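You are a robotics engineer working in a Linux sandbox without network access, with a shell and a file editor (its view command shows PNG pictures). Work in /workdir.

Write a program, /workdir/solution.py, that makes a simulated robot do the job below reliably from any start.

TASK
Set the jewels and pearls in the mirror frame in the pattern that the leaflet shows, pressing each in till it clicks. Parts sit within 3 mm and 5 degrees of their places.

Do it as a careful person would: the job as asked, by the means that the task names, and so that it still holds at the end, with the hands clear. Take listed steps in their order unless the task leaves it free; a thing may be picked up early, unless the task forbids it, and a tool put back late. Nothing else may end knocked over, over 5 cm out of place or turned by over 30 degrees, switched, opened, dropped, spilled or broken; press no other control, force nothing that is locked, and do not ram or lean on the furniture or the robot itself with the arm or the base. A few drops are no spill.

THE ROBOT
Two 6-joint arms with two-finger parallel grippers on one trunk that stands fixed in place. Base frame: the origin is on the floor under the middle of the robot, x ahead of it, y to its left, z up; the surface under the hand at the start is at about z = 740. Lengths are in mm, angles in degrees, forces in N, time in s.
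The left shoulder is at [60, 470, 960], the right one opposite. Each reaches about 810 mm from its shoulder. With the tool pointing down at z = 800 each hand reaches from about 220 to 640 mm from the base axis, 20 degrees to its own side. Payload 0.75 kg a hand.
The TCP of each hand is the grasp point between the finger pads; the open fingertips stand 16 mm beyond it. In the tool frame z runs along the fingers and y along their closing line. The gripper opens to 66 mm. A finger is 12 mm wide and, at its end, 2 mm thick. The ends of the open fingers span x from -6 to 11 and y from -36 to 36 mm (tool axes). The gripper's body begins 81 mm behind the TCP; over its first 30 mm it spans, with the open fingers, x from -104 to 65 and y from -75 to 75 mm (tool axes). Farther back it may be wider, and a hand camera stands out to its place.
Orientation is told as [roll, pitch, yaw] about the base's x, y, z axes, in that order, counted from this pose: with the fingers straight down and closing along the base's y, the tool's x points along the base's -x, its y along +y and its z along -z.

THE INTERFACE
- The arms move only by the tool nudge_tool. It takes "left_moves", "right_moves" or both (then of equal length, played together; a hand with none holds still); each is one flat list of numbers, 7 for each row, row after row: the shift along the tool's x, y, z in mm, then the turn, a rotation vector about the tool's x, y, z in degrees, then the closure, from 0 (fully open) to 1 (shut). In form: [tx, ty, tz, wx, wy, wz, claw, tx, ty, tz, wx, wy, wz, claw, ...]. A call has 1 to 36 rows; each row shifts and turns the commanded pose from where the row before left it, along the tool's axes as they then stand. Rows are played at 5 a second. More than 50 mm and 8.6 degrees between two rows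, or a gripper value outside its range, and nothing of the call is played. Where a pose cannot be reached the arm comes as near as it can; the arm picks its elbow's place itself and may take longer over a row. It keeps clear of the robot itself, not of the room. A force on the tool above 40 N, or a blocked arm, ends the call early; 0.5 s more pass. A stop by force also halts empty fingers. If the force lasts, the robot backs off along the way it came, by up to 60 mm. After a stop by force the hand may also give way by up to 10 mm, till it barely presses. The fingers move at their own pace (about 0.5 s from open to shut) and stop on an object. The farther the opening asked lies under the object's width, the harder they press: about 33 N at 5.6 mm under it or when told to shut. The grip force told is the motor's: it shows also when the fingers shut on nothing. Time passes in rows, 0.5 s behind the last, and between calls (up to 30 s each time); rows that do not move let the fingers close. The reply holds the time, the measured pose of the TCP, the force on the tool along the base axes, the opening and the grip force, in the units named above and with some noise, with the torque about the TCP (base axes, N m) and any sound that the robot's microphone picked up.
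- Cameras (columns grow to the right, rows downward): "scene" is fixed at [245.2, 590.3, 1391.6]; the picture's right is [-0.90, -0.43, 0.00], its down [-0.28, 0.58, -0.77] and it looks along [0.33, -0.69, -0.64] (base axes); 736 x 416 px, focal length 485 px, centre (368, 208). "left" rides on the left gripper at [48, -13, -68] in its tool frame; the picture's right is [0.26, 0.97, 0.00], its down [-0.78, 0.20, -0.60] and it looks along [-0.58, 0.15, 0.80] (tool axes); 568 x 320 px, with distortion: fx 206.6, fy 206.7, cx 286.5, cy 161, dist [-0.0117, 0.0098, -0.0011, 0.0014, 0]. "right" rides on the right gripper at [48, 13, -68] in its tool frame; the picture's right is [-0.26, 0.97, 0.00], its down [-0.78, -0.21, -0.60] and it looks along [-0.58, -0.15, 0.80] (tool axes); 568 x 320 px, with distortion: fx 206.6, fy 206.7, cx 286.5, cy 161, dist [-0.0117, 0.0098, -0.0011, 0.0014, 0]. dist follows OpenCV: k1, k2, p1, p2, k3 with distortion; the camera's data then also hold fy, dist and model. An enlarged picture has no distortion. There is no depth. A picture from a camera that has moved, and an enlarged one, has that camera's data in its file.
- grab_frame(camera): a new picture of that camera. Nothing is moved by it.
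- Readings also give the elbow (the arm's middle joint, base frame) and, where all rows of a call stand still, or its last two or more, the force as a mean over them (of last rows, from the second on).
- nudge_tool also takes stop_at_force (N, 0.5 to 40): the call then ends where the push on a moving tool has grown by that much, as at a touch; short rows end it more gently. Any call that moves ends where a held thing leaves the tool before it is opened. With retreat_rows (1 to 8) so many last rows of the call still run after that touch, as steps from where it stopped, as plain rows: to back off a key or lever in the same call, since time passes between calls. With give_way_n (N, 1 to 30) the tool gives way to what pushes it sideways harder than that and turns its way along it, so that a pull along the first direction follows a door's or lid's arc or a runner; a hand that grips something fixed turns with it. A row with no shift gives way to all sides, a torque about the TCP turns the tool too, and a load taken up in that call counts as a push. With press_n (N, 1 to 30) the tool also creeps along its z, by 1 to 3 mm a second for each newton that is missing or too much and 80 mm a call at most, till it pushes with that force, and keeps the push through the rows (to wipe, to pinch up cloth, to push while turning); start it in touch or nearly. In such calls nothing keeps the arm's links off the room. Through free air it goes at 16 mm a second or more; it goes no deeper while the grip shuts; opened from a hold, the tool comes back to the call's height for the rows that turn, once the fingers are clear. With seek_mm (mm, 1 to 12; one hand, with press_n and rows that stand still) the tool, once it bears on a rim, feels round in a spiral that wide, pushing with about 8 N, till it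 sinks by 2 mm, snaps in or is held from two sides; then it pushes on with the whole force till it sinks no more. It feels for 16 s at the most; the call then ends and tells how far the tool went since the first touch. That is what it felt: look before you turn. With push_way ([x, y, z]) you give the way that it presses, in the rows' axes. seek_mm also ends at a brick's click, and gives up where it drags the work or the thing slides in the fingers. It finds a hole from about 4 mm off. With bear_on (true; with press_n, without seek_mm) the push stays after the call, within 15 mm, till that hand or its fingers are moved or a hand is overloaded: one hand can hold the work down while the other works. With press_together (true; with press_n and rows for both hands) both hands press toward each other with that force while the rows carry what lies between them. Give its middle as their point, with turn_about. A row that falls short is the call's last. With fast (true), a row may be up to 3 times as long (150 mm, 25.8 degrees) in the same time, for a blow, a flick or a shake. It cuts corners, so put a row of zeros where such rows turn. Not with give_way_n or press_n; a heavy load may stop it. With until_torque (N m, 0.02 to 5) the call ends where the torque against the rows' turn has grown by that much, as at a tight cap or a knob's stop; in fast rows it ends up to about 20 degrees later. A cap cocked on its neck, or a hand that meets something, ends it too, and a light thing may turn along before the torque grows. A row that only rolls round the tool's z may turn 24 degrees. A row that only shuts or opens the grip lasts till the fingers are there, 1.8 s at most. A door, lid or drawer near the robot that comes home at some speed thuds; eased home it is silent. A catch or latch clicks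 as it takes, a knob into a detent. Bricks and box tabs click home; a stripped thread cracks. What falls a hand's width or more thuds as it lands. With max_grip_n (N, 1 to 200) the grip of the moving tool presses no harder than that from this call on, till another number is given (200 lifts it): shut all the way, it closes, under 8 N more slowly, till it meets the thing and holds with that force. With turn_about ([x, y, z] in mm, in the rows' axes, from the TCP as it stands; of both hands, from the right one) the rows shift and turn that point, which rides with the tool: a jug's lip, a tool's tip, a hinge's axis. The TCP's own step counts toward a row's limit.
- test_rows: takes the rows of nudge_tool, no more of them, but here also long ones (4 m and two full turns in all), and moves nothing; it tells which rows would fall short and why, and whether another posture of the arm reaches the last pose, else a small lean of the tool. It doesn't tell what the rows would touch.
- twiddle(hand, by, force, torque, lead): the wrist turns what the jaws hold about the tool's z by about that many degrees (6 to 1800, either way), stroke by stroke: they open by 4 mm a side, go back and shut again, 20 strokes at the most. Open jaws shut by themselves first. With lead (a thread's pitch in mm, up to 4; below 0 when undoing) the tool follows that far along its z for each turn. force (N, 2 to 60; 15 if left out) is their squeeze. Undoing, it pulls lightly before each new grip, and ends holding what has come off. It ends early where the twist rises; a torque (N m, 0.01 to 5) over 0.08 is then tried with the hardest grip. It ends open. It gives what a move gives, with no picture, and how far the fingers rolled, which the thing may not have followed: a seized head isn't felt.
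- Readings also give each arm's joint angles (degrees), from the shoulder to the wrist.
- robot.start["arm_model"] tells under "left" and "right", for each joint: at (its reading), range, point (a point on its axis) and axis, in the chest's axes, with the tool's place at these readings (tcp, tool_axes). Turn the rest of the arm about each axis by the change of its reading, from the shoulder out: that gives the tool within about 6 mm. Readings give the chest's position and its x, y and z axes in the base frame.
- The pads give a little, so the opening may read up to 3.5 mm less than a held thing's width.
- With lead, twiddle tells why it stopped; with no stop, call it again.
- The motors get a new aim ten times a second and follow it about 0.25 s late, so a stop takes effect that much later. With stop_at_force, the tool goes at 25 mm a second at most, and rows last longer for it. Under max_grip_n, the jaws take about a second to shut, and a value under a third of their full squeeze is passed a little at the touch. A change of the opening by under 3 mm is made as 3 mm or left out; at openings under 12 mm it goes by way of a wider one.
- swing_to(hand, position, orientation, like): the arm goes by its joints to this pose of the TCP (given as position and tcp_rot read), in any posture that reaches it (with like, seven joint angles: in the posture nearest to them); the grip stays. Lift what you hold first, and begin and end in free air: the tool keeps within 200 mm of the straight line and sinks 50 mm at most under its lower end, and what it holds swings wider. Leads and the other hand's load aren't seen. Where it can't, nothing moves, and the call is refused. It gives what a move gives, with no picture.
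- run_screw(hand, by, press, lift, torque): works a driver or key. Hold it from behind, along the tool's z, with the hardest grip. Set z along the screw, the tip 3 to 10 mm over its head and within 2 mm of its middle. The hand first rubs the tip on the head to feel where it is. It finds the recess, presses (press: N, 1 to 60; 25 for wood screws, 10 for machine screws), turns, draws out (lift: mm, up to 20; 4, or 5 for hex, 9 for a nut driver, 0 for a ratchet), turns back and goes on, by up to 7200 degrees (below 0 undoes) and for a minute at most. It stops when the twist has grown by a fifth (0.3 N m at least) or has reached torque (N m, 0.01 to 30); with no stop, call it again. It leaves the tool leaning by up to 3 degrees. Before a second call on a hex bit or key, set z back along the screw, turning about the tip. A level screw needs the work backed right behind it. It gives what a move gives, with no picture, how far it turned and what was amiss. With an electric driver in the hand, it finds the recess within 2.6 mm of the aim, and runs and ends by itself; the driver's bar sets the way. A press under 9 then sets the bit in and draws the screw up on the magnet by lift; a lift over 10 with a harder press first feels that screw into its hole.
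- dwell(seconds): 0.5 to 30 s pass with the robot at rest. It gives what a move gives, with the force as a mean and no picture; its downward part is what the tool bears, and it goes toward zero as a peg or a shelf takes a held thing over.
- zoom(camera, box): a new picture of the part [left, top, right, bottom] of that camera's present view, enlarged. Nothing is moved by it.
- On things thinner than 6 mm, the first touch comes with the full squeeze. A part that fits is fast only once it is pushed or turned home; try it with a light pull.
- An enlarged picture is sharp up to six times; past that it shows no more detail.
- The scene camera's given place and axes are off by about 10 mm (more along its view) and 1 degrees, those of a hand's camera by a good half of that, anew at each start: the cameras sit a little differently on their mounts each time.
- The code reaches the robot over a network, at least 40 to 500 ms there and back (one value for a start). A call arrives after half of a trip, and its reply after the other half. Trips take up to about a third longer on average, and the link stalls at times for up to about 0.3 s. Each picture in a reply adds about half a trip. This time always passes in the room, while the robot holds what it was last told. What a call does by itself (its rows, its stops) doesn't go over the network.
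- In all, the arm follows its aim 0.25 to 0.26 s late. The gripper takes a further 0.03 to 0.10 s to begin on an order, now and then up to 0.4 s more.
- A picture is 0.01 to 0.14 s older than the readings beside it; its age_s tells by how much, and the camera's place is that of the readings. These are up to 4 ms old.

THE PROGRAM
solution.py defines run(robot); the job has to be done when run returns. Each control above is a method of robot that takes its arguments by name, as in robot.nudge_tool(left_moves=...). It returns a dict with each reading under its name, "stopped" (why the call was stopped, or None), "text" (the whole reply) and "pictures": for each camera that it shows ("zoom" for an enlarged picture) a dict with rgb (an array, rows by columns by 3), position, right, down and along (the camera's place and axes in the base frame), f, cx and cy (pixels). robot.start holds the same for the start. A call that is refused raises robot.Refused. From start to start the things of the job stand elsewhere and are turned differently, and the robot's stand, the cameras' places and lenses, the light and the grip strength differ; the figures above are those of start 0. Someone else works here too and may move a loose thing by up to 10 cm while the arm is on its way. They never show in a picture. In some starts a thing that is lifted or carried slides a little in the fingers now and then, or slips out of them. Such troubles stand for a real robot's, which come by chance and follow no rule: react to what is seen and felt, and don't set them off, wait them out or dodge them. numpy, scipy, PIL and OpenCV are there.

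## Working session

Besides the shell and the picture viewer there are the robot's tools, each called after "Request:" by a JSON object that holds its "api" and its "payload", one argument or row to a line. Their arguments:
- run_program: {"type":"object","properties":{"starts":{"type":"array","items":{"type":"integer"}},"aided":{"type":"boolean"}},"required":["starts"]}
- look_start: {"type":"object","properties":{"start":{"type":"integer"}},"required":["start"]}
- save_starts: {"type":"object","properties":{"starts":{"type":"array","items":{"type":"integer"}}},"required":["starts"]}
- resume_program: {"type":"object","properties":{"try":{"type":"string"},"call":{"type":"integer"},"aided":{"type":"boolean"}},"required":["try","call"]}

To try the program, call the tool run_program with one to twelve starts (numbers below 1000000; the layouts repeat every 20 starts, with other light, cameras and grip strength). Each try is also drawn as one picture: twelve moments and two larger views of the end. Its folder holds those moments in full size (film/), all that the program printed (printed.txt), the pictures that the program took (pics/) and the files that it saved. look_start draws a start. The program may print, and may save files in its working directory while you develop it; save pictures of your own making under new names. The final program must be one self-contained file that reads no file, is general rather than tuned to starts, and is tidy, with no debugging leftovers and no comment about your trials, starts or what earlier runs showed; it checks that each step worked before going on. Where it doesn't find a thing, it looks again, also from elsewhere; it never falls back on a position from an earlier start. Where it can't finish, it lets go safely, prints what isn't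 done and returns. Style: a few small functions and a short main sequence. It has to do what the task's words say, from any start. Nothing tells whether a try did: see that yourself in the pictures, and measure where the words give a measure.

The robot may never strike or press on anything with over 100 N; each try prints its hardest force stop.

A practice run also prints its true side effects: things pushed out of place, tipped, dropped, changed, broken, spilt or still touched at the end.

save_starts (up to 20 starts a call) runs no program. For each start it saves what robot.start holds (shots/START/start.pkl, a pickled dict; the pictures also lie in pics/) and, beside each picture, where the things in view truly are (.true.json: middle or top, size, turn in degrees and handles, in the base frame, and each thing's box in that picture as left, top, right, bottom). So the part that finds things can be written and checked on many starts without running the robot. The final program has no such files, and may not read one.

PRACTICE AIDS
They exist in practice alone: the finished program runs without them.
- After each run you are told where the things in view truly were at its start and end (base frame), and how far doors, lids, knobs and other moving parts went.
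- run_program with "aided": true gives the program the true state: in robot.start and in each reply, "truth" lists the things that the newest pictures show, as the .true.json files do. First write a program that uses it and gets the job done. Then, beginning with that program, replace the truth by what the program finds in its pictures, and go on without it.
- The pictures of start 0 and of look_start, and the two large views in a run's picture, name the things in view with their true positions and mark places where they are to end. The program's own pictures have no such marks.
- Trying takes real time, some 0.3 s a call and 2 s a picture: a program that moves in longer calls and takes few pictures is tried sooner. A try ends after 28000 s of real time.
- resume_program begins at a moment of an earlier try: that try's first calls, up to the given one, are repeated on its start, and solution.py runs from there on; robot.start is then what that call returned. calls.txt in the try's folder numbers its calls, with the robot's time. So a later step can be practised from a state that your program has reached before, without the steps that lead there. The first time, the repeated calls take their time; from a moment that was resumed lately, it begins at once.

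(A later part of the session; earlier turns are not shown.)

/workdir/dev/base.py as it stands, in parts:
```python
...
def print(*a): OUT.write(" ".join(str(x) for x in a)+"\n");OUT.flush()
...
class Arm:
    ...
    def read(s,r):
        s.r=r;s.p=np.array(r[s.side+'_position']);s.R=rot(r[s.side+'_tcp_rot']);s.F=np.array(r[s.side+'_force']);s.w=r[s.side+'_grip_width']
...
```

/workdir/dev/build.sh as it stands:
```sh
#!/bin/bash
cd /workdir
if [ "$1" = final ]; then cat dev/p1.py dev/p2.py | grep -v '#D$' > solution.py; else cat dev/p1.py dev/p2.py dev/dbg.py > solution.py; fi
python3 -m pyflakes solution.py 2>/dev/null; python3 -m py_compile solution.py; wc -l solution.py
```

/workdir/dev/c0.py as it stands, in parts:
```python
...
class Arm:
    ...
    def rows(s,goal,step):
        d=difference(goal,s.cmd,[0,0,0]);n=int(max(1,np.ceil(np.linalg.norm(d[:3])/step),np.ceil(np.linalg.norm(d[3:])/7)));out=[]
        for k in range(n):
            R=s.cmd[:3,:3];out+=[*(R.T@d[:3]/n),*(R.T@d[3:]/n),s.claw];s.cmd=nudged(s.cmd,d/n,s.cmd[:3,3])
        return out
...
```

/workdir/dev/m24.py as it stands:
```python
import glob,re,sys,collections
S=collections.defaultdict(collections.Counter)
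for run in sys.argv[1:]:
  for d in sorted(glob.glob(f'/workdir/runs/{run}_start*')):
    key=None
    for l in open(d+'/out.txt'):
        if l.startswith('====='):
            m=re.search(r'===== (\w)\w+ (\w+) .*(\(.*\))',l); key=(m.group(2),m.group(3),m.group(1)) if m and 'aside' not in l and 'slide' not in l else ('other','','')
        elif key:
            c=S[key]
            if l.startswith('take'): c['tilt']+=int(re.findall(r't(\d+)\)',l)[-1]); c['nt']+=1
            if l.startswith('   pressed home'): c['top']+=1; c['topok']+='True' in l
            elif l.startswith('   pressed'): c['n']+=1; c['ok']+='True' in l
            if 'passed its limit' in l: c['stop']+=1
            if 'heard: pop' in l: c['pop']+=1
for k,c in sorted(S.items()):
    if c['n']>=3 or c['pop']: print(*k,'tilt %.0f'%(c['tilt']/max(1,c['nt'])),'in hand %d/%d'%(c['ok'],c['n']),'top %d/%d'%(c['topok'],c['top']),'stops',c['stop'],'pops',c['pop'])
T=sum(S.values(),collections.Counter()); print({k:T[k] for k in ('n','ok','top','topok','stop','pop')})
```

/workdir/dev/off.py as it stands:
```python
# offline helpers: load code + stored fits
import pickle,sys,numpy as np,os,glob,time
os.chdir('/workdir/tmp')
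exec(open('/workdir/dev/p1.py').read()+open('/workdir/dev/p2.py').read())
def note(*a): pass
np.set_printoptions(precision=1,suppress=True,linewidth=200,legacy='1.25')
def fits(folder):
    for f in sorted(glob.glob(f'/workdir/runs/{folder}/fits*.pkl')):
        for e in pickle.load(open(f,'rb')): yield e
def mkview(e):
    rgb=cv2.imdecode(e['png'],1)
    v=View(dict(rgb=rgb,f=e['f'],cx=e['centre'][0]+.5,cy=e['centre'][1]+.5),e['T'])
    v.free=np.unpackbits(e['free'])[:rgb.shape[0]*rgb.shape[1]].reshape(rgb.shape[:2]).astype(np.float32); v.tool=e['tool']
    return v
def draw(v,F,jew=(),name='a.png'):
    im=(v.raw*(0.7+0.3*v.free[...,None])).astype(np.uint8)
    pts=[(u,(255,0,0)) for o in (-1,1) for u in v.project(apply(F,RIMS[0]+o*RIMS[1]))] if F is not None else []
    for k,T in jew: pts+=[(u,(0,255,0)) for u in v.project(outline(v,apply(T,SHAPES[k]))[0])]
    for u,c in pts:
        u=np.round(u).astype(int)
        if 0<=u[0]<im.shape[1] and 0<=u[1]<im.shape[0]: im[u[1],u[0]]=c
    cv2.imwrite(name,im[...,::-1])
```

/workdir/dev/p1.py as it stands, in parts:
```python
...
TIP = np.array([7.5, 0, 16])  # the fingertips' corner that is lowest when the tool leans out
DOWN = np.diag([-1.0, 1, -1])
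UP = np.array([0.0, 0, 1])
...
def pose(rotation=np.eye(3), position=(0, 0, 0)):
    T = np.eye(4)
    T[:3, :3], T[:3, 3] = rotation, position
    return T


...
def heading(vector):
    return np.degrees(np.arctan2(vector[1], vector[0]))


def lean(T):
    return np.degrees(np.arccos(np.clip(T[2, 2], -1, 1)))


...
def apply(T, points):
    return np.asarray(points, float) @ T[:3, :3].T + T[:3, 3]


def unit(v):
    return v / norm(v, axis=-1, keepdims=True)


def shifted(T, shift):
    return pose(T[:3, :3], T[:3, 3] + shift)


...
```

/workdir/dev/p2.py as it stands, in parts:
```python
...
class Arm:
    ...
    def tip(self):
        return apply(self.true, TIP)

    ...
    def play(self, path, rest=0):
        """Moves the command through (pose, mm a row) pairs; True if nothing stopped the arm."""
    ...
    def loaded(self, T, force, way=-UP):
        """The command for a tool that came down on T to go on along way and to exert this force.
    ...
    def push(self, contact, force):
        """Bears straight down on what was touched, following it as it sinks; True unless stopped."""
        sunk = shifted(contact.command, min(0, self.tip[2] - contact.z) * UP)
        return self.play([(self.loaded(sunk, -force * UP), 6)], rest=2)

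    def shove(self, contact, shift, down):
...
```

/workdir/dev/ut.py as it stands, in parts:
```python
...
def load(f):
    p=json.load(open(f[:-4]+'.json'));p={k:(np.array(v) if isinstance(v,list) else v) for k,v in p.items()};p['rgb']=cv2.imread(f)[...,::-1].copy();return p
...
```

```bash
cd /workdir && cat > dev/m25.py <<'E'
exec(open('/workdir/dev/off.py').read())
import re
pat=sys.argv[1]
for run in sys.argv[2:]:
  for d in sorted(glob.glob('/workdir/runs/%s_start*'%run)):
    L=open(d+'/out.txt').read().split('\n'); on=False
    for l in L:
        if l.startswith('====='): on=bool(re.search(pat,l)); side=l.split()[1]; rows=None
        if not on: continue
        if l.startswith('.'):
            v=[float(x) for x in re.findall(r'-?\d+\.\d*',l)]; tip=np.array(v[:3]); F=np.array(v[9:12])
            out=unit((tip-[60,470 if side=='left' else -470,0])*[1,1,0])
            if l.startswith('.touch'): t0=tip
            if l.startswith('.push') and rows is not None: rows.append('%.0f/%.0f(%.1f,%.1f)%s'%(F[2],F@out,(tip-t0)@out,(tip-t0)[2],'*' if 'snap' in l else ''))
        if l.startswith('   foot'): gh=l.split('grip height')[1]
        if l.startswith('   touched'): rows=[gh,l[11:]]
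        if l.startswith('   pressed') and 'home' not in l and rows: print(d[-3:],*rows[:-1],l[11:12],l.split('(')[-1].split(',')[-1]); rows=None
E
python3 dev/m25.py 'pink.*\(2, 0\)' 018 016 | cut -c1-230
```

```text
121  [-1.5  0.9  7.6] [ 1.5  1.6 -2.3] 7/9(-0.0,0.0) 13/7(-0.8,-0.4) 16/25(-1.3,-0.6) 18/16(-2.0,-0.7) 20/21(-2.2,-1.1) 23/27(-4.3,-2.4) 1/-17(-6.4,-2.0) F 771 y-22 t1)
123  [-1.2  1.1  6. ] [ 1.1  1.2 -1.7] 8/-5(-0.3,0.0) 12/2(-0.9,0.0) 15/22(-1.2,-0.1) 17/3(-1.3,0.1) 21/3(-4.3,-2.7) 26/-1(-4.5,-3.5) F 769 y-30 t5)
124  [-2.   1.4  6.6] [ 1.7  1.5 -2.7] 6/-1(-0.3,-1.1) 12/23(-0.6,-1.4) 13/20(-1.1,-1.9) 17/19(-3.7,-4.2)* T 769 y-28 t3)
125  [-1.   1.1  6.9] [ 1.5  0.8 -2. ] 6/-2(-0.4,-0.8) 12/3(-0.6,-0.9) 14/22(-0.8,-1.0) 16/18(-1.0,-1.0) 20/20(-1.8,-1.2) 20/29(-2.6,-2.1) 24/17(-5.3,-4.5) 1/-9(-5.3,-4.5) F 770 y-24 t1)
126  [-1.2  1.2  7.8] [ 2.1  1.2 -2. ] 7/-1(-0.4,-0.5) 12/15(-1.4,-0.7) 13/26(-1.9,-1.0) 17/17(-4.6,-3.3) 22/18(-5.9,-5.7) 24/6(-6.6,-5.7) F 770 y-30 t2)
127  [-0.8  0.9  7. ] [ 1.8  0.9 -2.8] 7/11(-0.4,-0.7) 11/12(-1.0,-0.8) 14/8(-1.3,-0.9) 18/8(-1.7,-0.9) 19/16(-2.5,-1.1) 24/25(-4.6,-3.2)* T 769 y-23 t1)
128  [-0.4  0.5  7.7] [ 0.3  0.7 -1. ] 5/14(0.6,-0.8) 12/9(-0.3,-0.7) 14/2(-1.1,-0.6) 18/18(-1.6,-0.5) 20/18(-4.4,-3.8) 22/24(-5.2,-6.3) 1/-13(-5.9,-6.1) F 770 y-28 t8)
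129  [-0.4  0.7  6.9] [ 1.9  1.2 -3.7] 8/7(-0.4,-0.1) 13/4(-0.8,-0.1) 15/14(-1.2,-0.3) 18/5(-3.4,-2.4)* T 769 y-12 t0)
131  [-0.9  1.   9. ] [ 1.8  0.6 -0.7] 11/-8(-2.3,-0.8) 15/8(-2.6,-0.7) 18/-4(-3.2,-0.7) 20/17(-3.5,-1.2) 21/15(-5.0,-3.7) 25/15(-6.9,-5.6) F 772 y-31 t10)
131  [-1.4  0.8  4.5] [ 1.7 -2.  -2.4] 7/21(-0.5,-1.9) 12/1(-1.0,-2.3) 14/4(-1.9,-2.2) 17/6(-2.8,-2.5) 22/19(-2.8,-2.8) 2/-16(-2.5,-0.3) F 770 y-29 t4)
132  [-1.1  1.1  7.2] [ 1.4  0.8 -2. ] 5/7(-0.7,-0.6) 12/2(-0.8,-0.7) 15/19(-1.1,-1.1) 18/17(-2.1,-3.0) 22/21(-4.2,-5.1) 26/6(-4.9,-5.2) F 770 y-28 t2)
133  [-0.8  0.9  6. ] [ 1.3  1.1 -2. ] 7/-5(-0.8,-2.0) 12/8(-0.8,-2.4) 13/19(-1.7,-3.1) 17/15(-3.0,-4.5) 21/25(-3.0,-4.6) 24/22(-3.2,-4.7) 1/-17(-3.5,-2.4) F 770 y-27 t1)
101  [-2.3  1.4  7.9] [ 2.   1.2 -0.4] 8/7(-0.9,-1.4) 12/16(-1.0,-1.6) 13/7(-1.4,-1.7) 16/32(-1.3,-1.8) 20/20(-1.6,-1.9) 24/25(-4.9,-4.2) 2/-17(-5.8,-2.3) F 770 y-21 t2)
111  [-0.9  0.9  6.5] [ 1.8  1.2 -2.9] 9/18(-0.4,-1.0) 12/5(-0.7,-1.1) 14/17(-1.0,-1.1) 18/15(-2.7,-3.2)* T 769 y-23 t1)
112  [-1.5  1.2  7.7] [ 2.2  0.  -1. ] 8/3(-0.9,-0.5) 12/19(-0.7,-1.4) 15/13(-1.0,-1.6) 17/27(-1.1,-1.8) 18/18(-2.9,-4.2) 25/24(-4.4,-6.1) F 770 y-14 t2)
113  [-2.5  1.4  7.4] [ 1.6  1.3 -2.1] 6/11(0.1,-1.0) 11/21(-0.3,-1.2) 13/19(-1.1,-1.2) 18/18(-2.3,-1.9) 20/23(-3.5,-2.6) 25/12(-6.2,-5.7) F 771 y-22 t0)
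114  [-2.7  1.3  6.6] [ 0.3  1.2 -1. ] 8/18(-0.1,-0.2) 12/14(-1.0,-0.4) 15/9(-1.9,-1.1) 18/13(-2.6,-1.5) 23/7(-6.1,-5.2) 31/14(-6.1,-5.4) F 772 y-30 t2)
116  [-1.7  1.4  7.3] [ 1.2  1.6 -1.2] 6/21(-0.6,-1.5) 11/23(-0.7,-1.5) 14/18(-1.0,-1.6) 17/11(-1.9,-1.4) 20/8(-3.6,-1.7) 23/17(-3.7,-2.0) 24/21(-5.6,-3.8) 32/20(-7.0,-5.6) F 770 y-23 t2)
117  [-0.9  1.2  7.7] [ 1.1  0.3 -1.4] 6/6(0.6,-0.4) 11/8(-0.1,-0.5) 14/17(-0.4,-0.5) 17/12(-1.8,-2.0) 22/14(-4.1,-5.1) 27/18(-4.3,-5.0) F 770 y-11 t0)
118  [-1.3  1.3  6.5] [ 1.1 -0.2 -1.3] 7/-1(0.0,-0.3) 12/3(-0.2,-0.5) 14/23(-0.8,-1.3) 17/10(-2.8,-3.6) 19/10(-3.6,-5.3) 25/4(-4.1,-5.6) F 771 y-32 t5)
119  [-1.   0.9  7.8] [ 1.9  1.4 -1.5] 6/4(-0.6,-1.2) 10/10(-1.8,-2.0) 14/9(-4.4,-4.9) 18/9(-4.9,-5.7) 24/-5(-5.9,-6.5) 26/20(-5.8,-6.9) F 770 y-29 t2)
120  [0.  0.5 8.1] [ 1.8  0.9 -2.7] 8/7(-0.2,-0.3) 12/27(-0.4,-0.3) 14/10(-1.3,-0.2) 19/10(-5.5,-5.5) 26/13(-5.6,-5.7) F 770 y-28 t1)
122  [-1.4  1.1  4.7] [ 1.9  1.  -3. ] 7/8(-0.2,-0.5) 13/13(-1.2,-0.8) 16/27(-1.3,-0.9) 18/33(-2.2,-1.3) 21/16(-2.5,-1.4) 2/-6(-3.4,-1.2) F 770 y-14 t2)
```

```bash
cd /workdir && python3 - <<'E'
s=open('dev/p2.py').read()
def rep(a,b,n=1):
    global s
    assert s.count(a)==n,(a,s.count(a))
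    s=s.replace(a,b)
rep('''        """Bears straight down on what was touched, following it as it sinks; True unless stopped."""
        sunk = shifted(contact.command, min(0, self.tip[2] - contact.z) * UP)
        return self.play([(self.loaded(sunk, -force * UP), 6)], rest=2)
''','''        """Bears down on what was touched, following it as it sinks; True unless stopped.

        A stretched arm draws inward as it presses, so the push asked of it leans out with the reach.
        """
        sunk = shifted(contact.command, min(0, self.tip[2] - contact.z) * UP)
        reach = (self.tip - self.shoulder) * [1, 1, 0]
        way = np.interp(norm(reach), (540, 700), (0, 0.55)) * unit(reach) - UP
        return self.play([(self.loaded(sunk, force * way), 6)], rest=2)
''')
open('dev/p2.py','w').write(s)
E
dev/build.sh
```

```text
1373 solution.py
```

Request:
{"api": "run_program", "payload": {
  "starts": [130,131,134,135,136,137],
  "aided": true
}}

```text
start 130: the program ran to its end; ended at 789 s after 709 calls; force stops 0; side effects: none; picture: runs/019_start130/film.png
truly, at the start (base frame, mm): square purple jewel middle [485.0, 215.0, 758.0], turned -90.0 degrees; dome pearl middle [615.0, -235.0, 759.0], turned -90.0 degrees; round pink jewel middle [485.0, 275.0, 758.0], turned -90.0 degrees; dome pearl middle [615.0, 275.0, 759.0], turned -90.0 degrees; square purple jewel middle [550.0, 155.0, 758.0], turned -90.0 degrees; round blue jewel middle [550.0, -175.0, 758.0], turned -90.0 degrees; round blue jewel middle [485.0, 155.0, 758.0], turned -90.0 degrees; dome pearl middle [550.0, 275.0, 759.0], turned -90.0 degrees; dome pearl middle [550.0, 215.0, 759.0], turned -90.0 degrees; round pink jewel middle [550.0, -295.0, 758.0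], turned -90.0 degrees; round pink jewel middle [485.0, -295.0, 758.0], turned -90.0 degrees; square purple jewel middle [615.0, -295.0, 758.0], turned -90.0 degrees; round blue jewel middle [550.0, -235.0, 758.0], turned -90.0 degrees; dome pearl middle [615.0, 155.0, 759.0], turned -90.0 degrees; round blue jewel middle [485.0, -235.0, 758.0], turned -90.0 degrees; square purple jewel middle [615.0, 215.0, 758.0], turned -90.0 degrees
truly, at the end (base frame, mm): square purple jewel middle [465.0, 52.0, 769.0], turned -175.0 degrees; dome pearl middle [635.0, -53.0, 770.0], turned -73.0 degrees; round pink jewel middle [505.0, 56.0, 769.0], turned -111.0 degrees; dome pearl middle [628.0, 27.0, 770.0], turned -111.0 degrees; square purple jewel middle [479.0, -107.0, 769.0], turned -174.0 degrees; round blue jewel middle [599.0, -96.0, 769.0], turned -81.0 degrees; round blue jewel middle [585.0, 63.0, 769.0], turned -92.0 degrees; dome pearl middle [545.0, 60.0, 770.0], turned -112.0 degrees; dome pearl middle [472.0, -27.0, 770.0], turned -116.0 degrees; round pink jewel middle [631.0, -13.0, 769.0], turned -22.0 degrees; round pink jewel middle [519.0, -103.0, 769.0], turned -68.0 degrees; square purple jewel middle [639.0, -93.0, 769.0], turned -86.0 degrees; round blue jewel middle [476.0, -67.0, 769.0], turned -72.0 degrees; dome pearl middle [559.0, -100.0, 770.0], turned -81.0 degrees; round blue jewel middle [469.0, 13.0, 769.0], turned -70.0 degrees; square purple jewel middle [624.0, 67.0, 769.0], turned -84.0 degrees
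Every jewel has clicked in its place.

start 131: the program ran to its end; ended at 1097 s after 781 calls; force stops 0; side effects: none; picture: runs/019_start131/film.png
truly, at the start (base frame, mm): square purple jewel middle [485.0, 215.0, 758.0], turned -90.0 degrees; dome pearl middle [615.0, -235.0, 759.0], turned -90.0 degrees; round pink jewel middle [485.0, 275.0, 758.0], turned -90.0 degrees; dome pearl middle [615.0, 275.0, 759.0], turned -90.0 degrees; square purple jewel middle [550.0, 155.0, 758.0], turned -90.0 degrees; round blue jewel middle [550.0, -175.0, 758.0], turned -90.0 degrees; round blue jewel middle [485.0, 155.0, 758.0], turned -90.0 degrees; dome pearl middle [550.0, 275.0, 759.0], turned -90.0 degrees; dome pearl middle [550.0, 215.0, 759.0], turned -90.0 degrees; round pink jewel middle [550.0, -295.0, 758.0], turned -90.0 degrees; square purple jewel middle [615.0, -295.0, 758.0], turned -90.0 degrees; round blue jewel middle [550.0, -235.0, 758.0], turned -90.0 degrees; dome pearl middle [615.0, 155.0, 759.0], turned -90.0 degrees; round blue jewel middle [485.0, -235.0, 758.0], turned -90.0 degrees; square purple jewel middle [615.0, 215.0, 758.0], turned -90.0 degrees; mirror frame middle [571.0, -10.0, 756.0], turned -90.0 degrees
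truly, at the end (base frame, mm): square purple jewel middle [464.0, 41.0, 769.0], turned -173.0 degrees; dome pearl middle [638.0, -59.0, 770.0], turned -53.0 degrees; round pink jewel middle [504.0, 46.0, 769.0], turned -111.0 degrees; dome pearl middle [628.0, 21.0, 770.0], turned -111.0 degrees; square purple jewel middle [623.0, 61.0, 769.0], turned -83.0 degrees; round blue jewel middle [479.0, -78.0, 769.0], turned -78.0 degrees; round blue jewel middle [583.0, 56.0, 769.0], turned -88.0 degrees; dome pearl middle [474.0, -38.0, 770.0], turned -125.0 degrees; dome pearl middle [544.0, 51.0, 770.0], turned -105.0 degrees; round pink jewel middle [633.0, -19.0, 769.0], turned -23.0 degrees; round pink jewel middle [524.0, -113.0, 769.0], turned -67.0 degrees; square purple jewel middle [643.0, -98.0, 769.0], turned -84.0 degrees; round blue jewel middle [603.0, -103.0, 769.0], turned -75.0 degrees; dome pearl middle [563.0, -108.0, 770.0], turned -81.0 degrees; round blue jewel middle [469.0, 1.0, 769.0], turned -70.0 degrees; square purple jewel middle [484.0, -118.0, 769.0], turned -173.0 degrees
Every jewel has clicked in its place.

start 134: the program ran to its end; ended at 999 s after 771 calls; force stops 0; side effects: none; picture: runs/019_start134/film.png
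truly, at the start (base frame, mm): square purple jewel middle [485.0, 215.0, 758.0], turned -90.0 degrees; dome pearl middle [615.0, -235.0, 759.0], turned -90.0 degrees; round pink jewel middle [485.0, 275.0, 758.0], turned -90.0 degrees; dome pearl middle [615.0, 275.0, 759.0], turned -90.0 degrees; square purple jewel middle [550.0, 155.0, 758.0], turned -90.0 degrees; round blue jewel middle [550.0, -175.0, 758.0], turned -90.0 degrees; round blue jewel middle [485.0, 155.0, 758.0], turned -90.0 degrees; dome pearl middle [550.0, 275.0, 759.0], turned -90.0 degrees; dome pearl middle [550.0, 215.0, 759.0], turned -90.0 degrees; round pink jewel middle [550.0, -295.0, 758.0], turned -90.0 degrees; round pink jewel middle [485.0, -295.0, 758.0], turned -90.0 degrees; square purple jewel middle [615.0, -295.0, 758.0], turned -90.0 degrees; round blue jewel middle [550.0, -235.0, 758.0], turned -90.0 degrees; dome pearl middle [615.0, 155.0, 759.0], turned -90.0 degrees; round blue jewel middle [485.0, -235.0, 758.0], turned -90.0 degrees; square purple jewel middle [615.0, 215.0, 758.0], turned -90.0 degrees
truly, at the end (base frame, mm): square purple jewel middle [472.0, 58.0, 769.0], turned -178.0 degrees; dome pearl middle [636.0, -57.0, 770.0], turned -58.0 degrees; round pink jewel middle [512.0, 60.0, 769.0], turned -113.0 degrees; dome pearl middle [557.0, -99.0, 770.0], turned -157.0 degrees; square purple jewel middle [632.0, 63.0, 769.0], turned -89.0 degrees; round blue jewel middle [473.0, 18.0, 769.0], turned -72.0 degrees; round blue jewel middle [592.0, 62.0, 769.0], turned -95.0 degrees; dome pearl middle [552.0, 61.0, 770.0], turned -115.0 degrees; dome pearl middle [474.0, -22.0, 770.0], turned -118.0 degrees; round pink jewel middle [634.0, -17.0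, 769.0], turned -23.0 degrees; round pink jewel middle [517.0, -100.0, 769.0], turned -68.0 degrees; square purple jewel middle [637.0, -97.0, 769.0], turned -90.0 degrees; round blue jewel middle [597.0, -98.0, 769.0], turned -77.0 degrees; dome pearl middle [633.0, 23.0, 770.0], turned -102.0 degrees; round blue jewel middle [476.0, -62.0, 769.0], turned -75.0 degrees; square purple jewel middle [477.0, -101.0, 769.0], turned -178.0 degrees
Every jewel has clicked in its place.

start 135: the program ran to its end; ended at 917 s after 770 calls; force stops 0; side effects: none; picture: runs/019_start135/film.png
truly, at the start (base frame, mm): square purple jewel middle [485.0, 215.0, 758.0], turned -90.0 degrees; dome pearl middle [615.0, -235.0, 759.0], turned -90.0 degrees; round pink jewel middle [485.0, 275.0, 758.0], turned -90.0 degrees; dome pearl middle [615.0, 275.0, 759.0], turned -90.0 degrees; square purple jewel middle [550.0, 155.0, 758.0], turned -90.0 degrees; round blue jewel middle [550.0, -175.0, 758.0], turned -90.0 degrees; round blue jewel middle [485.0, 155.0, 758.0], turned -90.0 degrees; dome pearl middle [550.0, 275.0, 759.0], turned -90.0 degrees; dome pearl middle [550.0, 215.0, 759.0], turned -90.0 degrees; round pink jewel middle [550.0, -295.0, 758.0], turned -90.0 degrees; round pink jewel middle [485.0, -295.0, 758.0], turned -90.0 degrees; square purple jewel middle [615.0, -295.0, 758.0], turned -90.0 degrees; round blue jewel middle [550.0, -235.0, 758.0], turned -90.0 degrees; dome pearl middle [615.0, 155.0, 759.0], turned -90.0 degrees; round blue jewel middle [485.0, -235.0, 758.0], turned -90.0 degrees; square purple jewel middle [615.0, 215.0, 758.0], turned -90.0 degrees
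truly, at the end (base frame, mm): square purple jewel middle [485.0, 79.0, 769.0], turned 176.0 degrees; dome pearl middle [634.0, -55.0, 770.0], turned -82.0 degrees; round pink jewel middle [525.0, 75.0, 769.0], turned -121.0 degrees; dome pearl middle [641.0, 24.0, 770.0], turned -121.0 degrees; square purple jewel middle [644.0, 64.0, 769.0], turned -95.0 degrees; round blue jewel middle [481.0, 39.0, 769.0], turned -71.0 degrees; round blue jewel middle [605.0, 68.0, 769.0], turned -102.0 degrees; dome pearl middle [565.0, 71.0, 770.0], turned -121.0 degrees; dome pearl middle [478.0, -1.0, 770.0], turned -126.0 degrees; round pink jewel middle [637.0, -15.0, 769.0], turned -31.0 degrees; round pink jewel middle [510.0, -84.0, 769.0], turned -77.0 degrees; square purple jewel middle [630.0, -95.0, 769.0], turned -96.0 degrees; round blue jewel middle [590.0, -92.0, 769.0], turned -85.0 degrees; dome pearl middle [550.0, -88.0, 770.0], turned -91.0 degrees; round blue jewel middle [474.0, -41.0, 769.0], turned -73.0 degrees; square purple jewel middle [471.0, -81.0, 769.0], turned 173.0 degrees
Every jewel has clicked in its place.

start 136: the program ran to its end; ended at 908 s after 650 calls; force stops 2, the hardest at 40 N; side effects: none; picture: runs/019_start136/film.png
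truly, at the start (base frame, mm): square purple jewel middle [485.0, 215.0, 758.0], turned -90.0 degrees; dome pearl middle [615.0, -235.0, 759.0], turned -90.0 degrees; round pink jewel middle [485.0, 275.0, 758.0], turned -90.0 degrees; dome pearl middle [615.0, 275.0, 759.0], turned -90.0 degrees; square purple jewel middle [550.0, 155.0, 758.0], turned -90.0 degrees; round blue jewel middle [550.0, -175.0, 758.0], turned -90.0 degrees; round blue jewel middle [485.0, 155.0, 758.0], turned -90.0 degrees; dome pearl middle [550.0, 275.0, 759.0], turned -90.0 degrees; dome pearl middle [550.0, 215.0, 759.0], turned -90.0 degrees; round pink jewel middle [550.0, -295.0, 758.0], turned -90.0 degrees; round pink jewel middle [485.0, -295.0, 758.0], turned -90.0 degrees; square purple jewel middle [615.0, -295.0, 758.0], turned -90.0 degrees; round blue jewel middle [550.0, -235.0, 758.0], turned -90.0 degrees; dome pearl middle [615.0, 155.0, 759.0], turned -90.0 degrees; round blue jewel middle [485.0, -235.0, 758.0], turned -90.0 degrees; square purple jewel middle [615.0, 215.0, 758.0], turned -90.0 degrees
truly, at the end (base frame, mm): square purple jewel middle [464.0, 46.0, 769.0], turned -172.0 degrees; dome pearl middle [639.0, -51.0, 770.0], turned -65.0 degrees; round pink jewel middle [504.0, 52.0, 769.0], turned -109.0 degrees; dome pearl middle [628.0, 29.0, 770.0], turned -108.0 degrees; square purple jewel middle [486.0, -112.0, 769.0], turned -171.0 degrees; round blue jewel middle [550.0, -175.0, 758.0], turned -90.0 degrees; round blue jewel middle [485.0, 155.0, 758.0], turned -90.0 degrees; dome pearl middle [544.0, 57.0, 770.0], turned -109.0 degrees; dome pearl middle [475.0, -33.0, 770.0], turned -114.0 degrees; round pink jewel middle [550.0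, -295.0, 758.0], turned -90.0 degrees; round pink jewel middle [486.0, -295.0, 758.0], turned -90.0 degrees; square purple jewel middle [645.0, -90.0, 769.0], turned -82.0 degrees; round blue jewel middle [550.0, -235.0, 758.0], turned -90.0 degrees; dome pearl middle [566.0, -101.0, 770.0], turned -79.0 degrees; round blue jewel middle [485.0, -235.0, 758.0], turned -90.0 degrees; square purple jewel middle [623.0, 68.0, 769.0], turned -81.0 degrees
Stopped: it found no way there; nothing moved.
Not done: blue at (-2, -1), blue at (-2, 1), pink at (-1, -2), blue at (1, -2), blue at (1, 2), pink at (2, 0).

start 137: the program ran to its end; ended at 986 s after 764 calls; force stops 0; side effects: none; picture: runs/019_start137/film.png
truly, at the start (base frame, mm): square purple jewel middle [485.0, 215.0, 758.0], turned -90.0 degrees; dome pearl middle [615.0, -235.0, 759.0], turned -90.0 degrees; round pink jewel middle [485.0, 275.0, 758.0], turned -90.0 degrees; dome pearl middle [615.0, 275.0, 759.0], turned -90.0 degrees; square purple jewel middle [550.0, 155.0, 758.0], turned -90.0 degrees; round blue jewel middle [550.0, -175.0, 758.0], turned -90.0 degrees; round blue jewel middle [485.0, 155.0, 758.0], turned -90.0 degrees; dome pearl middle [550.0, 275.0, 759.0], turned -90.0 degrees; dome pearl middle [550.0, 215.0, 759.0], turned -90.0 degrees; round pink jewel middle [550.0, -295.0, 758.0], turned -90.0 degrees; round pink jewel middle [485.0, -295.0, 758.0], turned -90.0 degrees; square purple jewel middle [615.0, -295.0, 758.0], turned -90.0 degrees; round blue jewel middle [550.0, -235.0, 758.0], turned -90.0 degrees; dome pearl middle [615.0, 155.0, 759.0], turned -90.0 degrees; round blue jewel middle [485.0, -235.0, 758.0], turned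 -90.0 degrees; square purple jewel middle [615.0, 215.0, 758.0], turned -90.0 degrees
truly, at the end (base frame, mm): square purple jewel middle [468.0, 49.0, 769.0], turned -173.0 degrees; dome pearl middle [641.0, -52.0, 770.0], turned -26.0 degrees; round pink jewel middle [508.0, 53.0, 769.0], turned -110.0 degrees; dome pearl middle [566.0, -101.0, 770.0], turned -92.0 degrees; square purple jewel middle [486.0, -110.0, 769.0], turned -176.0 degrees; round blue jewel middle [606.0, -97.0, 769.0], turned -80.0 degrees; round blue jewel middle [587.0, 62.0, 769.0], turned -91.0 degrees; dome pearl middle [548.0, 58.0, 770.0], turned -111.0 degrees; dome pearl middle [477.0, -31.0, 770.0], turned -116.0 degrees; round pink jewel middle [636.0, -13.0, 769.0], turned 0.0 degrees; round pink jewel middle [526.0, -106.0, 769.0], turned -67.0 degrees; square purple jewel middle [645.0, -92.0, 769.0], turned -84.0 degrees; round blue jewel middle [482.0, -70.0, 769.0], turned -72.0 degrees; dome pearl middle [632.0, 27.0, 770.0], turned -99.0 degrees; round blue jewel middle [473.0, 9.0, 769.0], turned -70.0 degrees; square purple jewel middle [627.0, 67.0, 769.0], turned -83.0 degrees
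Every jewel has clicked in its place.
```

```bash
cd /workdir; python3 dev/m24.py 019; python3 dev/m25.py 'pink.*\(2, 0\)|pearl.*\(0, -2\)|purple.*\(2, -2\)' 019 | cut -c1-200; python3 dev/sum.py 019 | grep -v ' slide \[' | cut -c1-250
```

```text
blue (-2, -1) r tilt 2 in hand 5/5 top 0/0 stops 0 pops 0
blue (-2, 1) r tilt 17 in hand 5/5 top 0/0 stops 0 pops 0
blue (1, -2) r tilt 12 in hand 5/5 top 0/0 stops 0 pops 0
blue (1, 2) l tilt 6 in hand 5/5 top 0/0 stops 0 pops 0
pearl (-2, 0) l tilt 3 in hand 6/6 top 0/0 stops 0 pops 0
pearl (0, -2) l tilt 34 in hand 6/6 top 0/0 stops 0 pops 0
pearl (0, 2) l tilt 0 in hand 6/6 top 0/0 stops 0 pops 0
pearl (2, -1) r tilt 28 in hand 6/6 top 0/0 stops 0 pops 0
pearl (2, 1) l tilt 22 in hand 6/6 top 0/0 stops 0 pops 0
pink (-1, -2) r tilt 0 in hand 5/5 top 0/0 stops 0 pops 0
pink (-1, 2) l tilt 0 in hand 6/6 top 0/0 stops 0 pops 0
pink (2, 0) r tilt 35 in hand 5/5 top 0/0 stops 0 pops 0
purple (-2, -2) l tilt 26 in hand 6/6 top 0/0 stops 0 pops 0
purple (-2, 2) l tilt 0 in hand 6/6 top 0/0 stops 0 pops 0
purple (2, -2) r tilt 26 in hand 6/6 top 0/0 stops 0 pops 0
purple (2, 2) l tilt 20 in hand 6/6 top 0/0 stops 0 pops 0
{'n': 90, 'ok': 90, 'top': 0, 'topok': 0, 'stop': 2, 'pop': 0}
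130  [-2.8  0.9  8.2] [-0.   0.7 -1.3] 9/6(0.8,-0.3) 12/-5(1.4,-3.8) 18/-12(1.8,-5.1)* T 769 y-86 t0)
130  [-0.2  0.1  5.9] [ 0.9 -0.7 -1.1] 5/5(-0.2,-1.6) 12/-6(0.0,-2.3) 14/-5(0.4,-3.1)* T 770 y-81 t1)
130  [-1.5  1.3  8. ] [ 1.3  0.5 -1.3] 8/-6(0.1,-0.2) 12/-10(0.6,-2.6) 15/-5(1.1,-3.9)* T 769 y-22 t0)
131  [1.5 0.4 5.8] [ 1.  -0.2 -3. ] 12/-14(0.7,-0.2) 16/-13(1.2,-0.5) 21/-7(0.7,-1.6)* T 769 y-85 t0)
131  [-1.1  1.5  7.6] [ 1.3 -1.5 -1.7] 7/-5(-0.2,-1.7) 14/-11(0.1,-2.3) 16/8(0.6,-3.3)* T 770 y-82 t0)
131  [-1.6  1.4  6.5] [ 0.9  1.5 -1.2] 4/-10(0.9,-2.4) 13/-4(1.3,-2.8) 16/3(1.7,-2.6) 17/-1(1.3,-4.1)* T 769 y-24 t0)
134  [-2.1  0.   6.5] [ 0.6  0.2 -1.5] 8/-8(0.6,-1.0) 15/-12(0.7,-2.2)* T 769 y-89 t0)
134  [-1.5 -0.7  9.4] [ 1.  -1.  -1.9] 8/-13(0.1,-1.5) 14/2(1.2,-1.7) 18/-4(1.0,-2.6)* T 770 y-156 t1)
134  [-0.4  0.6  7.3] [ 1.3  1.  -2. ] 6/-5(0.5,-1.3) 12/2(0.7,-2.7) 16/12(0.9,-3.6)* T 769 y-22 t0)
135  [-0.6  0.3  6.5] [ 1.2  0.7 -1.8] 7/-12(0.1,-1.9) 15/-5(0.6,-3.0)* T 769 y-86 t1)
135  [-0.1 -0.3  5.9] [ 1.2 -1.4 -3.2] 9/7(0.3,-0.2) 14/-6(0.0,-0.2) 17/-1(-0.0,-0.3) 19/-9(-0.4,-0.9)* T 770 y-82 t0)
135  [-2.3  1.6  7.5] [-0.1  0.9 -1.2] 8/-13(0.4,-0.4) 7/5(1.2,-1.8) 15/-9(1.2,-3.1) 18/-8(1.8,-4.2)* T 769 y-21 t0)
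136  [-0.1  0.1  6.4] [ 1.1 -0.2 -2.7] 12/-6(0.6,-0.3) 18/-11(0.3,-1.2)* T 769 y-85 t0)
136  [-0.5  0.8  5.1] [ 1.3 -1.4 -0.9] 8/-17(-0.2,-2.1) 15/-14(0.8,-2.9) 20/-2(0.4,-3.4)* T 770 y-82 t2)
137  [1.3 0.2 5.3] [ 1.4  0.3 -2.6] 10/-9(0.5,-0.2) 19/-17(0.7,-0.6) 21/-22(0.4,-1.3)* T 769 y-86 t0)
137  [-0.9  0.6  7.3] [ 1.  -1.4 -0.4] 7/-2(-0.9,-2.8) 16/-15(-0.1,-3.2) 18/4(-0.2,-4.2)* T 770 y-93 t0)
137  [-0.1  0.6  6.6] [ 0.6  0.3 -0.8] 6/-9(0.2,-0.3) 1/5(0.5,-0.6) 11/-2(1.4,-1.5) 13/12(1.5,-3.2) 16/-2(1.6,-4.0)* T 769 y-1 t0)
## 019_start130
  753s right blue [ 542.4 -233. ] (-2, -1) T ! END [] [545.9 -17.1 763.6   5.1]
## 019_start131
  1048s right blue [ 542.6 -173.2] (-2, -1) T ! END [] [554.9 -21.4 762.    7.9]
## 019_start134
  165s left purple [554.3 153. ] (-2, -2) LOST
  947s right blue [ 483.4 -231.1] (-2, -1) T ! END [] [556.9 -18.7 761.8   1.5]
## 019_start135
  152s left purple [553.8 152.2] (2, 2) LOST
  404s left pearl [381.4 280.8] (-2, 0) LOST
  877s right blue [ 482.8 -235.9] (-2, -1) T ! END [] [558.6 -11.8 764.5  -5.4]
## 019_start136
  689s right pink [ 491.9 -290.8] (2, 0) [.settle@695 out of reach] [.settle@697 out of reach] [.settle@705 out of reach] [.settle@707 out of reach] [.settle@710 out of reach] [.settle@712 out of reach] LOST
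  742s right pink [ 489.9 -273.1] (2, 0) [.settle@749 out of reach] [.settle@750 out of reach] [.travel@772 out of reach] [.travel@773 out of reach] ! Stopped it found no way there; nothing moved
## 019_start137
  569s right pink [ 551.5 -283.5] (2, 0) LOST
  940s right blue [ 550.  -232.2] (-2, -1) T ! END [] [558.7 -16.7 760.8   7.4]
```

```bash
cd /workdir && n=$(grep -n 'Stopped' runs/019_start136/out.txt | head -1 | cut -d: -f1); sed -n "$((n-34)),$((n+12))p" runs/019_start136/out.txt | cut -c1-330
```

```text
.travel l 728 tip [263.8 330.7 820.9] lag [-0.2  2.7 -5.2  1.3  0.   0.3] F [ 6.  -4.4 -4.1] w 66.10
.travel r 730 tip [ 527.  -233.3  908. ] lag [-4.3 -1.7 -4.4 -0.1  0.5  0.2] F [-11.9  -5.7  -1.5] w 66.10
   spot 6 [('pi', 553, -291), ('bl', 554, -234), ('bl', 553, -173)] d133
.travel r 733 tip [ 264.1 -329.3  821.9] lag [ 1.  -0.8 -4.3 -0.1  0.4 -0.3] F [ 5.7  3.4 -2.7] w 66.10
.travel l 736 tip [478.1  96.  905. ] lag [-2.8  4.3 -8.2  1.5  0.2 -0.2] F [-9.4  8.1 -1.4] w 66.10
   spot 6 [('pi', 490, -273), ('bl', 488, -227), ('bl', 489, 157), ('bl', 545, -160)] d134
.travel l 739 tip [263.1 327.5 823.4] lag [-0.9 -0.8 -2.5  1.3 -0.2  0. ] F [ 6.3 -4.3 -2.6] w 66.10
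.travel r 742 tip [479.4 -92.8 907.5] lag [-1.9 -1.1 -5.5 -0.5  1.  -0. ] F [-9.4 -8.8 -1.4] w 66.10
   spot 6 [('pi', 552, -288), ('bl', 486, 159), ('bl', 552, -230), ('bl', 552, -172)] d135
===== right pink [ 489.9 -273.1] (2, 0)
.travel r 745 tip [ 486.7 -313.7  825.5] lag [ 2.5 -1.1  0.6 -0.1 -0.3 -0.2] F [0.4 0.  2.8] w 46.10
   spot 6 [('pi', 491, -295), ('pi', 556, -295), ('bl', 490, -236), ('bl', 556, -233), ('bl', 554, -176)] d136
   jewel [ 492.2 -293.9  750.9] [ 1.1  0.9  0.2 -0.1 -0.1 -4. ] 0.65 in hand [35.7  7.5 87.7] d137 pink(485,-295,758 y-90 t0)
take pink 90.49 (42 az-23 t36) (48 az58 t36)
.settle r 749 tip [ 480.6 -305.3  800.1] lag [-9.1 -9.5 30.9 -1.5  0.5 45.8] F [ 4.7  2.1 -4.1] w 46.10 right hand out of reach, approached as far as the arm can: row 7 (row 7: the arm can't take that pose from this posture; short by 2.0 mm and 6.0 degrees)
   jewel [ 490.8 -294.5  749.2] [-1.3 -0.7 -1.6 -0.1  0.2 -0.3] 0.68 in hand [26.8  6.8 64.9] d138 pink(485,-295,758 y-90 t0)
   miss [  9.1  11.3 -44.4   0.8   0.6 -45.8]
.settle r 750 tip [ 481.6 -305.8  800.4] lag [ -9.  -12.   41.7  -0.8  -0.6  44.2] F [ 5.1  1.5 -2.6] w 46.10 right hand out of reach, approached as far as the arm can: row 1 (row 1: the arm can't take that pose from this posture; short by 3.0 mm and 5.0 degrees)
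.lower r 754 tip [ 469.5 -309.8  768.2] lag [-0.5  0.5  3.5 -0.1 -0.5  0.3] F [-3.5 -1.6  1.8] w 46.10
.lower r 755 tip [ 465.2 -311.4  757.8] lag [-0.8  0.6  3.  -0.1 -0.5  0.1] F [-3.5 -0.9  2.9] w 46.10
.lower r 756 tip [ 464.  -312.2  755.1] lag [-1.3 -0.   2.  -0.1 -0.3  0.1] F [-4.3 -1.   4.6] w 46.10
   jewel [ 491.2 -294.7  748.1] [ 0.4 -0.2 -1.1 -0.   0.7 -0.2] 0.53 in hand [-16.1   6.4  38.2] d139 pink(485,-295,758 y-90 t0)
   miss [ 26.1  18.   -0.4   0.5  -4.4 -44.3]
.settle r 760 tip [ 482.1 -296.3  756.8] lag [-3.3 -0.9  3.6 -0.4  0.   0.1] F [-5.1 -2.5  4.1] w 46.10
.settle r 762 tip [ 488.9 -295.4  757.7] lag [-4.1 -1.9  3.8 -0.4 -0.2  0.1] F [-5.5 -3.4  3.8] w 46.10
.settle r 764 tip [ 490.7 -294.   756. ] lag [-3.3 -1.6  2.2 -0.6 -0.  -0. ] F [-6.  -3.3  3.1] w 46.10
   jewel [ 491.8 -295.   748.2] [ 0.5 -0.4  0.1  0.5 -0.4  0.8] 0.50 in hand [11.  -0.4 23.2] d140 pink(485,-295,758 y-90 t0)
   miss [-0.  -0.6 -1.3  0.6 -0.4  0.1]
.grip r 766 tip [ 490.9 -293.4  755.6] lag [-3.1 -1.   1.8 -0.2  0.1  0. ] F [-5.5 -3.1  2.6] w 22.30
   jewel [ 491.7 -294.1  748.5] [-0.   0.9  0.3 -0.2  0.4 -3.2] 0.57 in hand [10.8 -0.4 22.4] d141 pink(485,-294,759 y-90 t0)
.rise r 768 tip [ 505.1 -285.   790.4] lag [ -6.8  -4.7 -12.   -1.3   1.1   0.1] F [ 1.1  0.  -5.7] w 22.30
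.rise r 770 tip [ 509.4 -281.8  803.2] lag [ -6.6  -4.4 -13.3  -1.2   1.3   0.1] F [ 0.1 -0.5 -6. ] w 22.30
.travel r 772 tip [554.2 -71.5 802.4] lag [-17.4 -87.1   4.1   1.3  -1.6 -24.1] F [-9.  -7.9  1.9] w 22.30 right hand out of reach, approached as far as the arm can: row 9 (row 9: joint 4, 6 at its end (1 is at the shoulder); short by 12.0 mm and 4.0 degrees)
.travel r 773 tip [554.2 -68.3 801.6] lag [-15.1 -79.6   2.9   2.2   0.4 -22.8] F [-9.  -9.1  2. ] w 22.30 right hand out of reach, approached as far as the arm can: row 1 (row 1: joint 4, 6 at its end (1 is at the shoulder); short by 18.0 mm and 5.0 degrees)
! Stopped it found no way there; nothing moved
.travel r 776 tip [ 486.4 -292.1  812. ] lag [-0.4  3.9 -8.6  0.1  0.3  0.8] F [ 7.4  5.6 -4.9] w 22.30
.settle r 778 tip [ 499.  -292.3  774.7] lag [ 4.5  5.5  3.5  0.7 -0.7  0.4] F [1.3 0.9 4.4] w 22.30
.settle r 780 tip [ 494.3 -292.3  765.2] lag [ 4.6  5.2  4.4  0.8 -0.7  0.6] F [-0.6  0.9  3. ] w 22.30
.touch r 781 tip [ 494.4 -293.4  762.6] lag [ 5.6  4.7  4.2  0.6 -0.9  0.6] F [ 0.  -0.2  3. ] w 22.30
.touch r 782 tip [ 492.6 -294.3  759.2] lag [ 4.6  4.4  3.3  0.5 -0.7  0.5] F [-2.3 -1.7  1.8] w 22.30
.touch r 783 tip [ 491.2 -295.3  755.4] lag [ 4.2  3.9  1.9  0.4 -0.5  0.6] F [-2.  -2.9  5.5] w 22.30
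.touch r 784 tip [ 491.3 -295.3  755.3] lag [ 5.1  4.6  4.4  0.8 -0.7  0.5] F [-2.8 -1.4  6. ] w 22.30
.touch r 785 tip [ 491.4 -295.3  755.3] lag [ 6.1  5.1  6.8  0.9 -1.   0.5] F [-4.1 -3.5  7.8] w 22.30
.touch r 786 tip [ 491.6 -295.4  755.2] lag [ 7.1  5.7  9.2  0.8 -1.2  0.6] F [-6.2 -3.9 11.6] w 22.30
.grip r 787 tip [ 490.4 -296.4  750.1] lag [ 5.9  4.7  4.1  0.6 -0.9  0.7] F [0.6 1.8 3.6] w 33.10
.rise r 789 tip [ 502.5 -288.   788.6] lag [ -2.3  -1.1 -11.4  -0.6   1.    0.7] F [ 1.   0.7 -5.6] w 33.10
.rise r 790 tip [ 506.9 -284.1  803.6] lag [ -2.7  -0.6 -12.3  -0.5   1.1   0.6] F [ 0.8  1.2 -5.6] w 33.10
```

```bash
cd /workdir && python3 - <<'E'
exec(open('/workdir/dev/off.py').read())
L=pickle.load(open('/workdir/runs/019_start136/log.pkl','rb'))
for e in L:
    r=e['r']
    if e['side']=='right' and (685<r['time']<720 or 740<r['time']<780):
        T=e['true']; print('%.0f'%r['time'],e['tag'],apply(T,TIP),'az %.0f tilt %.0f'%(heading(T[:,1])-90,lean(T@pose(DOWN))),np.array(r['right_joint angles']),'OOR' if 'out of reach' in r['text'] else '', r['stopped'] or '')
st=pickle.load(open('/workdir/shots/0/start.pkl','rb')); print(st['arm_model']['right']['range'],st['arm_model']['right']['at'])
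E
grep -E '^take|^=====' runs/019_start136/out.txt | tail -8; grep 'passed its limit' runs/019_start136/out.txt | cut -c1-150;  grep -h -A6 '=====.*pink.*(2, 0)' runs/01[5689]_start*/out.txt | grep '^take' | sort | awk '{print $5,$6,$8,$9}' | sort | uniq -c
```

```text
691 travel [ 479.3 -331.4  825. ] az 65 tilt 36 [   6.5   19.7    0.   116.6   53.    36.8 -105.8]  
695 settle [ 488.9 -312.3  807.1] az 23 tilt 37 [ 20.7  19.1   0.  123.4  34.7   3.3 -40.9] OOR 
697 settle [ 489.9 -311.2  808. ] az 22 tilt 37 [ 20.9  19.1   0.  123.5  32.9   2.6 -38.3] OOR 
701 lower [ 476.1 -315.2  770.8] az 22 tilt 32 [ 21.2  23.8   0.  123.5  27.5   2.5 -32.8]  
703 lower [ 471.  -316.4  759.4] az 22 tilt 31 [ 21.3  25.2   0.  123.4  21.5   2.7 -26.8]  
704 lower [ 470.3 -316.9  756. ] az 22 tilt 31 [ 21.3  25.7   0.  123.4  22.4   2.5 -27.6]  
705 settle [ 471.6 -316.3  756.8] az 22 tilt 31 [ 21.3  25.7   0.  123.4  22.    2.1 -26.6] OOR 
707 settle [ 472.6 -315.5  757.6] az 21 tilt 31 [ 21.5  25.7   0.  123.4  21.3   1.5 -25.2] OOR 
708 lower [ 473.2 -315.7  757.6] az 21 tilt 32 [ 21.5  25.8   0.  123.5  20.7   1.2 -24.7]  
708 lower [ 473.1 -315.5  756.7] az 21 tilt 32 [ 21.5  25.9   0.  123.5  20.    1.2 -23.9]  
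710 settle [ 472.7 -315.6  756.3] az 21 tilt 31 [ 21.5  25.9   0.  123.5  20.    1.2 -23.9] OOR 
712 settle [ 472.2 -316.   756.2] az 21 tilt 31 [ 21.5  25.9   0.  123.6  20.1   1.1 -23.6] OOR 
713 grip [ 471.7 -315.5  755.7] az 20 tilt 31 [ 21.6  25.9   0.  123.6  20.7   1.1 -23.8]  
715 grip [ 471.3 -315.4  755.1] az 20 tilt 31 [ 21.6  26.    0.  123.6  21.3   1.1 -24.1]  
717 rise [ 485.2 -309.1  791.2] az 20 tilt 36 [ 21.8  21.4   0.  123.7  21.2   0.8 -24.1]  
718 rise [ 489.5 -307.   803.8] az 20 tilt 38 [ 21.8  19.9   0.  123.6  19.2   1.  -22.2]  
742 travel [479.4 -92.8 907.5] az 26 tilt 14 [44.1 36.8  0.  61.9 -6.4 69.8 17.2]  
745 travel [ 486.7 -313.7  825.5] az 66 tilt 37 [   8.9   20.8    0.   115.1   54.3   35.5 -105.7]  
749 settle [ 480.6 -305.3  800.1] az 23 tilt 37 [ 22.4  19.6   0.  124.6  67.4   1.3 -72.8] OOR 
750 settle [ 481.6 -305.8  800.4] az 21 tilt 37 [ 22.7  19.6   0.  124.7  67.5   0.3 -71.2] OOR 
754 lower [ 469.5 -309.8  768.2] az 22 tilt 33 [ 23.   23.7   0.  124.8  65.2  -0.1 -69.1]  
755 lower [ 465.2 -311.4  757.8] az 22 tilt 31 [ 23.   25.1   0.  124.7  65.2  -0.1 -68.8]  
756 lower [ 464.  -312.2  755.1] az 22 tilt 31 [ 22.9  25.4   0.  124.7  64.9   0.  -68.6]  
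760 settle [ 482.1 -296.3  756.8] az -23 tilt 34 [ 35.7  32.4   0.  111.1 117.3 -32.  -72.9]  
762 settle [ 488.9 -295.4  757.7] az -23 tilt 36 [ 35.6  32.8   0.  110.7 114.2 -31.7 -69.8]  
764 settle [ 490.7 -294.   756. ] az -23 tilt 35 [ 35.5  33.3   0.  109.9 115.2 -31.9 -71. ]  
766 grip [ 490.9 -293.4  755.6] az -23 tilt 35 [ 35.4  33.3   0.  109.8 115.4 -31.5 -71.1]  
768 rise [ 505.1 -285.   790.4] az -23 tilt 38 [ 35.4  29.3   0.  109.6 114.5 -31.5 -70.4]  
770 rise [ 509.4 -281.8  803.2] az -23 tilt 39 [ 35.4  27.8   0.  109.4 114.9 -31.4 -70.6]  
772 travel [554.2 -71.5 802.4] az 36 tilt 37 [  40.    44.8    0.    75.4  175.4  -22.1 -175.3] OOR 
773 travel [554.2 -68.3 801.6] az 36 tilt 37 [  40.3   45.3    0.    74.5  175.2  -22.5 -174.8] OOR 
776 travel [ 486.4 -292.1  812. ] az -23 tilt 35 [ 36.3  25.6   0.  108.7 127.  -38.7 -84.9]  
778 settle [ 499.  -292.3  774.7] az -24 tilt 37 [ 35.4  31.3   0.  109.6 115.1 -32.5 -70.6]  
[[-175.0, 175.0], [-104.0, 70.0], [0.0, 0.0], [2.0, 178.0], [-175.0, 175.0], [-105.0, 126.0], [-175.0, 175.0]] [53.5, 23.47, 0.0, 71.12, 0.2, 86.51, 53.26]
===== right pink [ 491.9 -290.8] (2, 0)
take pink 90.49 (42 az-23 t36) (48 az58 t36)
===== right pink [ 489.9 -273.1] (2, 0)
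take pink 90.49 (42 az-23 t36) (48 az58 t36)
===== slide [ 70.7 -11.6   0. ] [490.6   4.6 764.7   5.3]
===== slide [ 5.1 17.1  0. ] [556.2 -24.1 764.8   7.7]
===== slide [ 4.5 15.1  0. ] [556.8 -22.1 764.7   8. ]
===== slide [ 2.9 13.3  0. ] [558.4 -20.3 764.8   8.2]
.shove r 864 tip [ 531.7 -107.1  760.3] lag [  9.5 -22.4   4.   -1.8   0.9  -1.6] F [1.3 2.  1. ] w 0.00 stopped in row 1 (right hand): the force on t
.shove r 893 tip [ 529.7 -103.9  760.8] lag [  9.3 -22.    9.4  -1.5   0.5  -1.7] F [-2.8 -2.9  1.4] w 0.00 stopped in row 1 (right hand): the force o
      1 az-23 t34) az44 t34)
      1 az-23 t34) az59 t34)
      1 az-23 t36) az44 t36)
      2 az-23 t36) az58 t36)
      1 az-25 t32) az43 t32)
      2 az-25 t32) az44 t32)
      3 az-25 t34) az43 t34)
      3 az-25 t34) az44 t34)
      1 az-25 t34) az45 t34)
      1 az-25 t34) az59 t34)
      2 az-25 t36) az44 t36)
      1 az-25 t36) az59 t36)
      5 az-26 t32) az43 t32)
      2 az-26 t32) az44 t32)
      4 az-26 t34) az43 t34)
      2 az-26 t34) az44 t34)
      1 az-26 t34) az59 t34)
      1 az-26 t36) az29 t36)
      1 az-26 t36) az43 t36)
      2 az-26 t36) az58 t36)
      1 az-26 t36) az59 t36)
      1 az-27 t32) az43 t32)
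      1 az-27 t34) az43 t34)
      1 az-29 t28) az-42 t28)
      1 az-31 t36) az44 t36)
```

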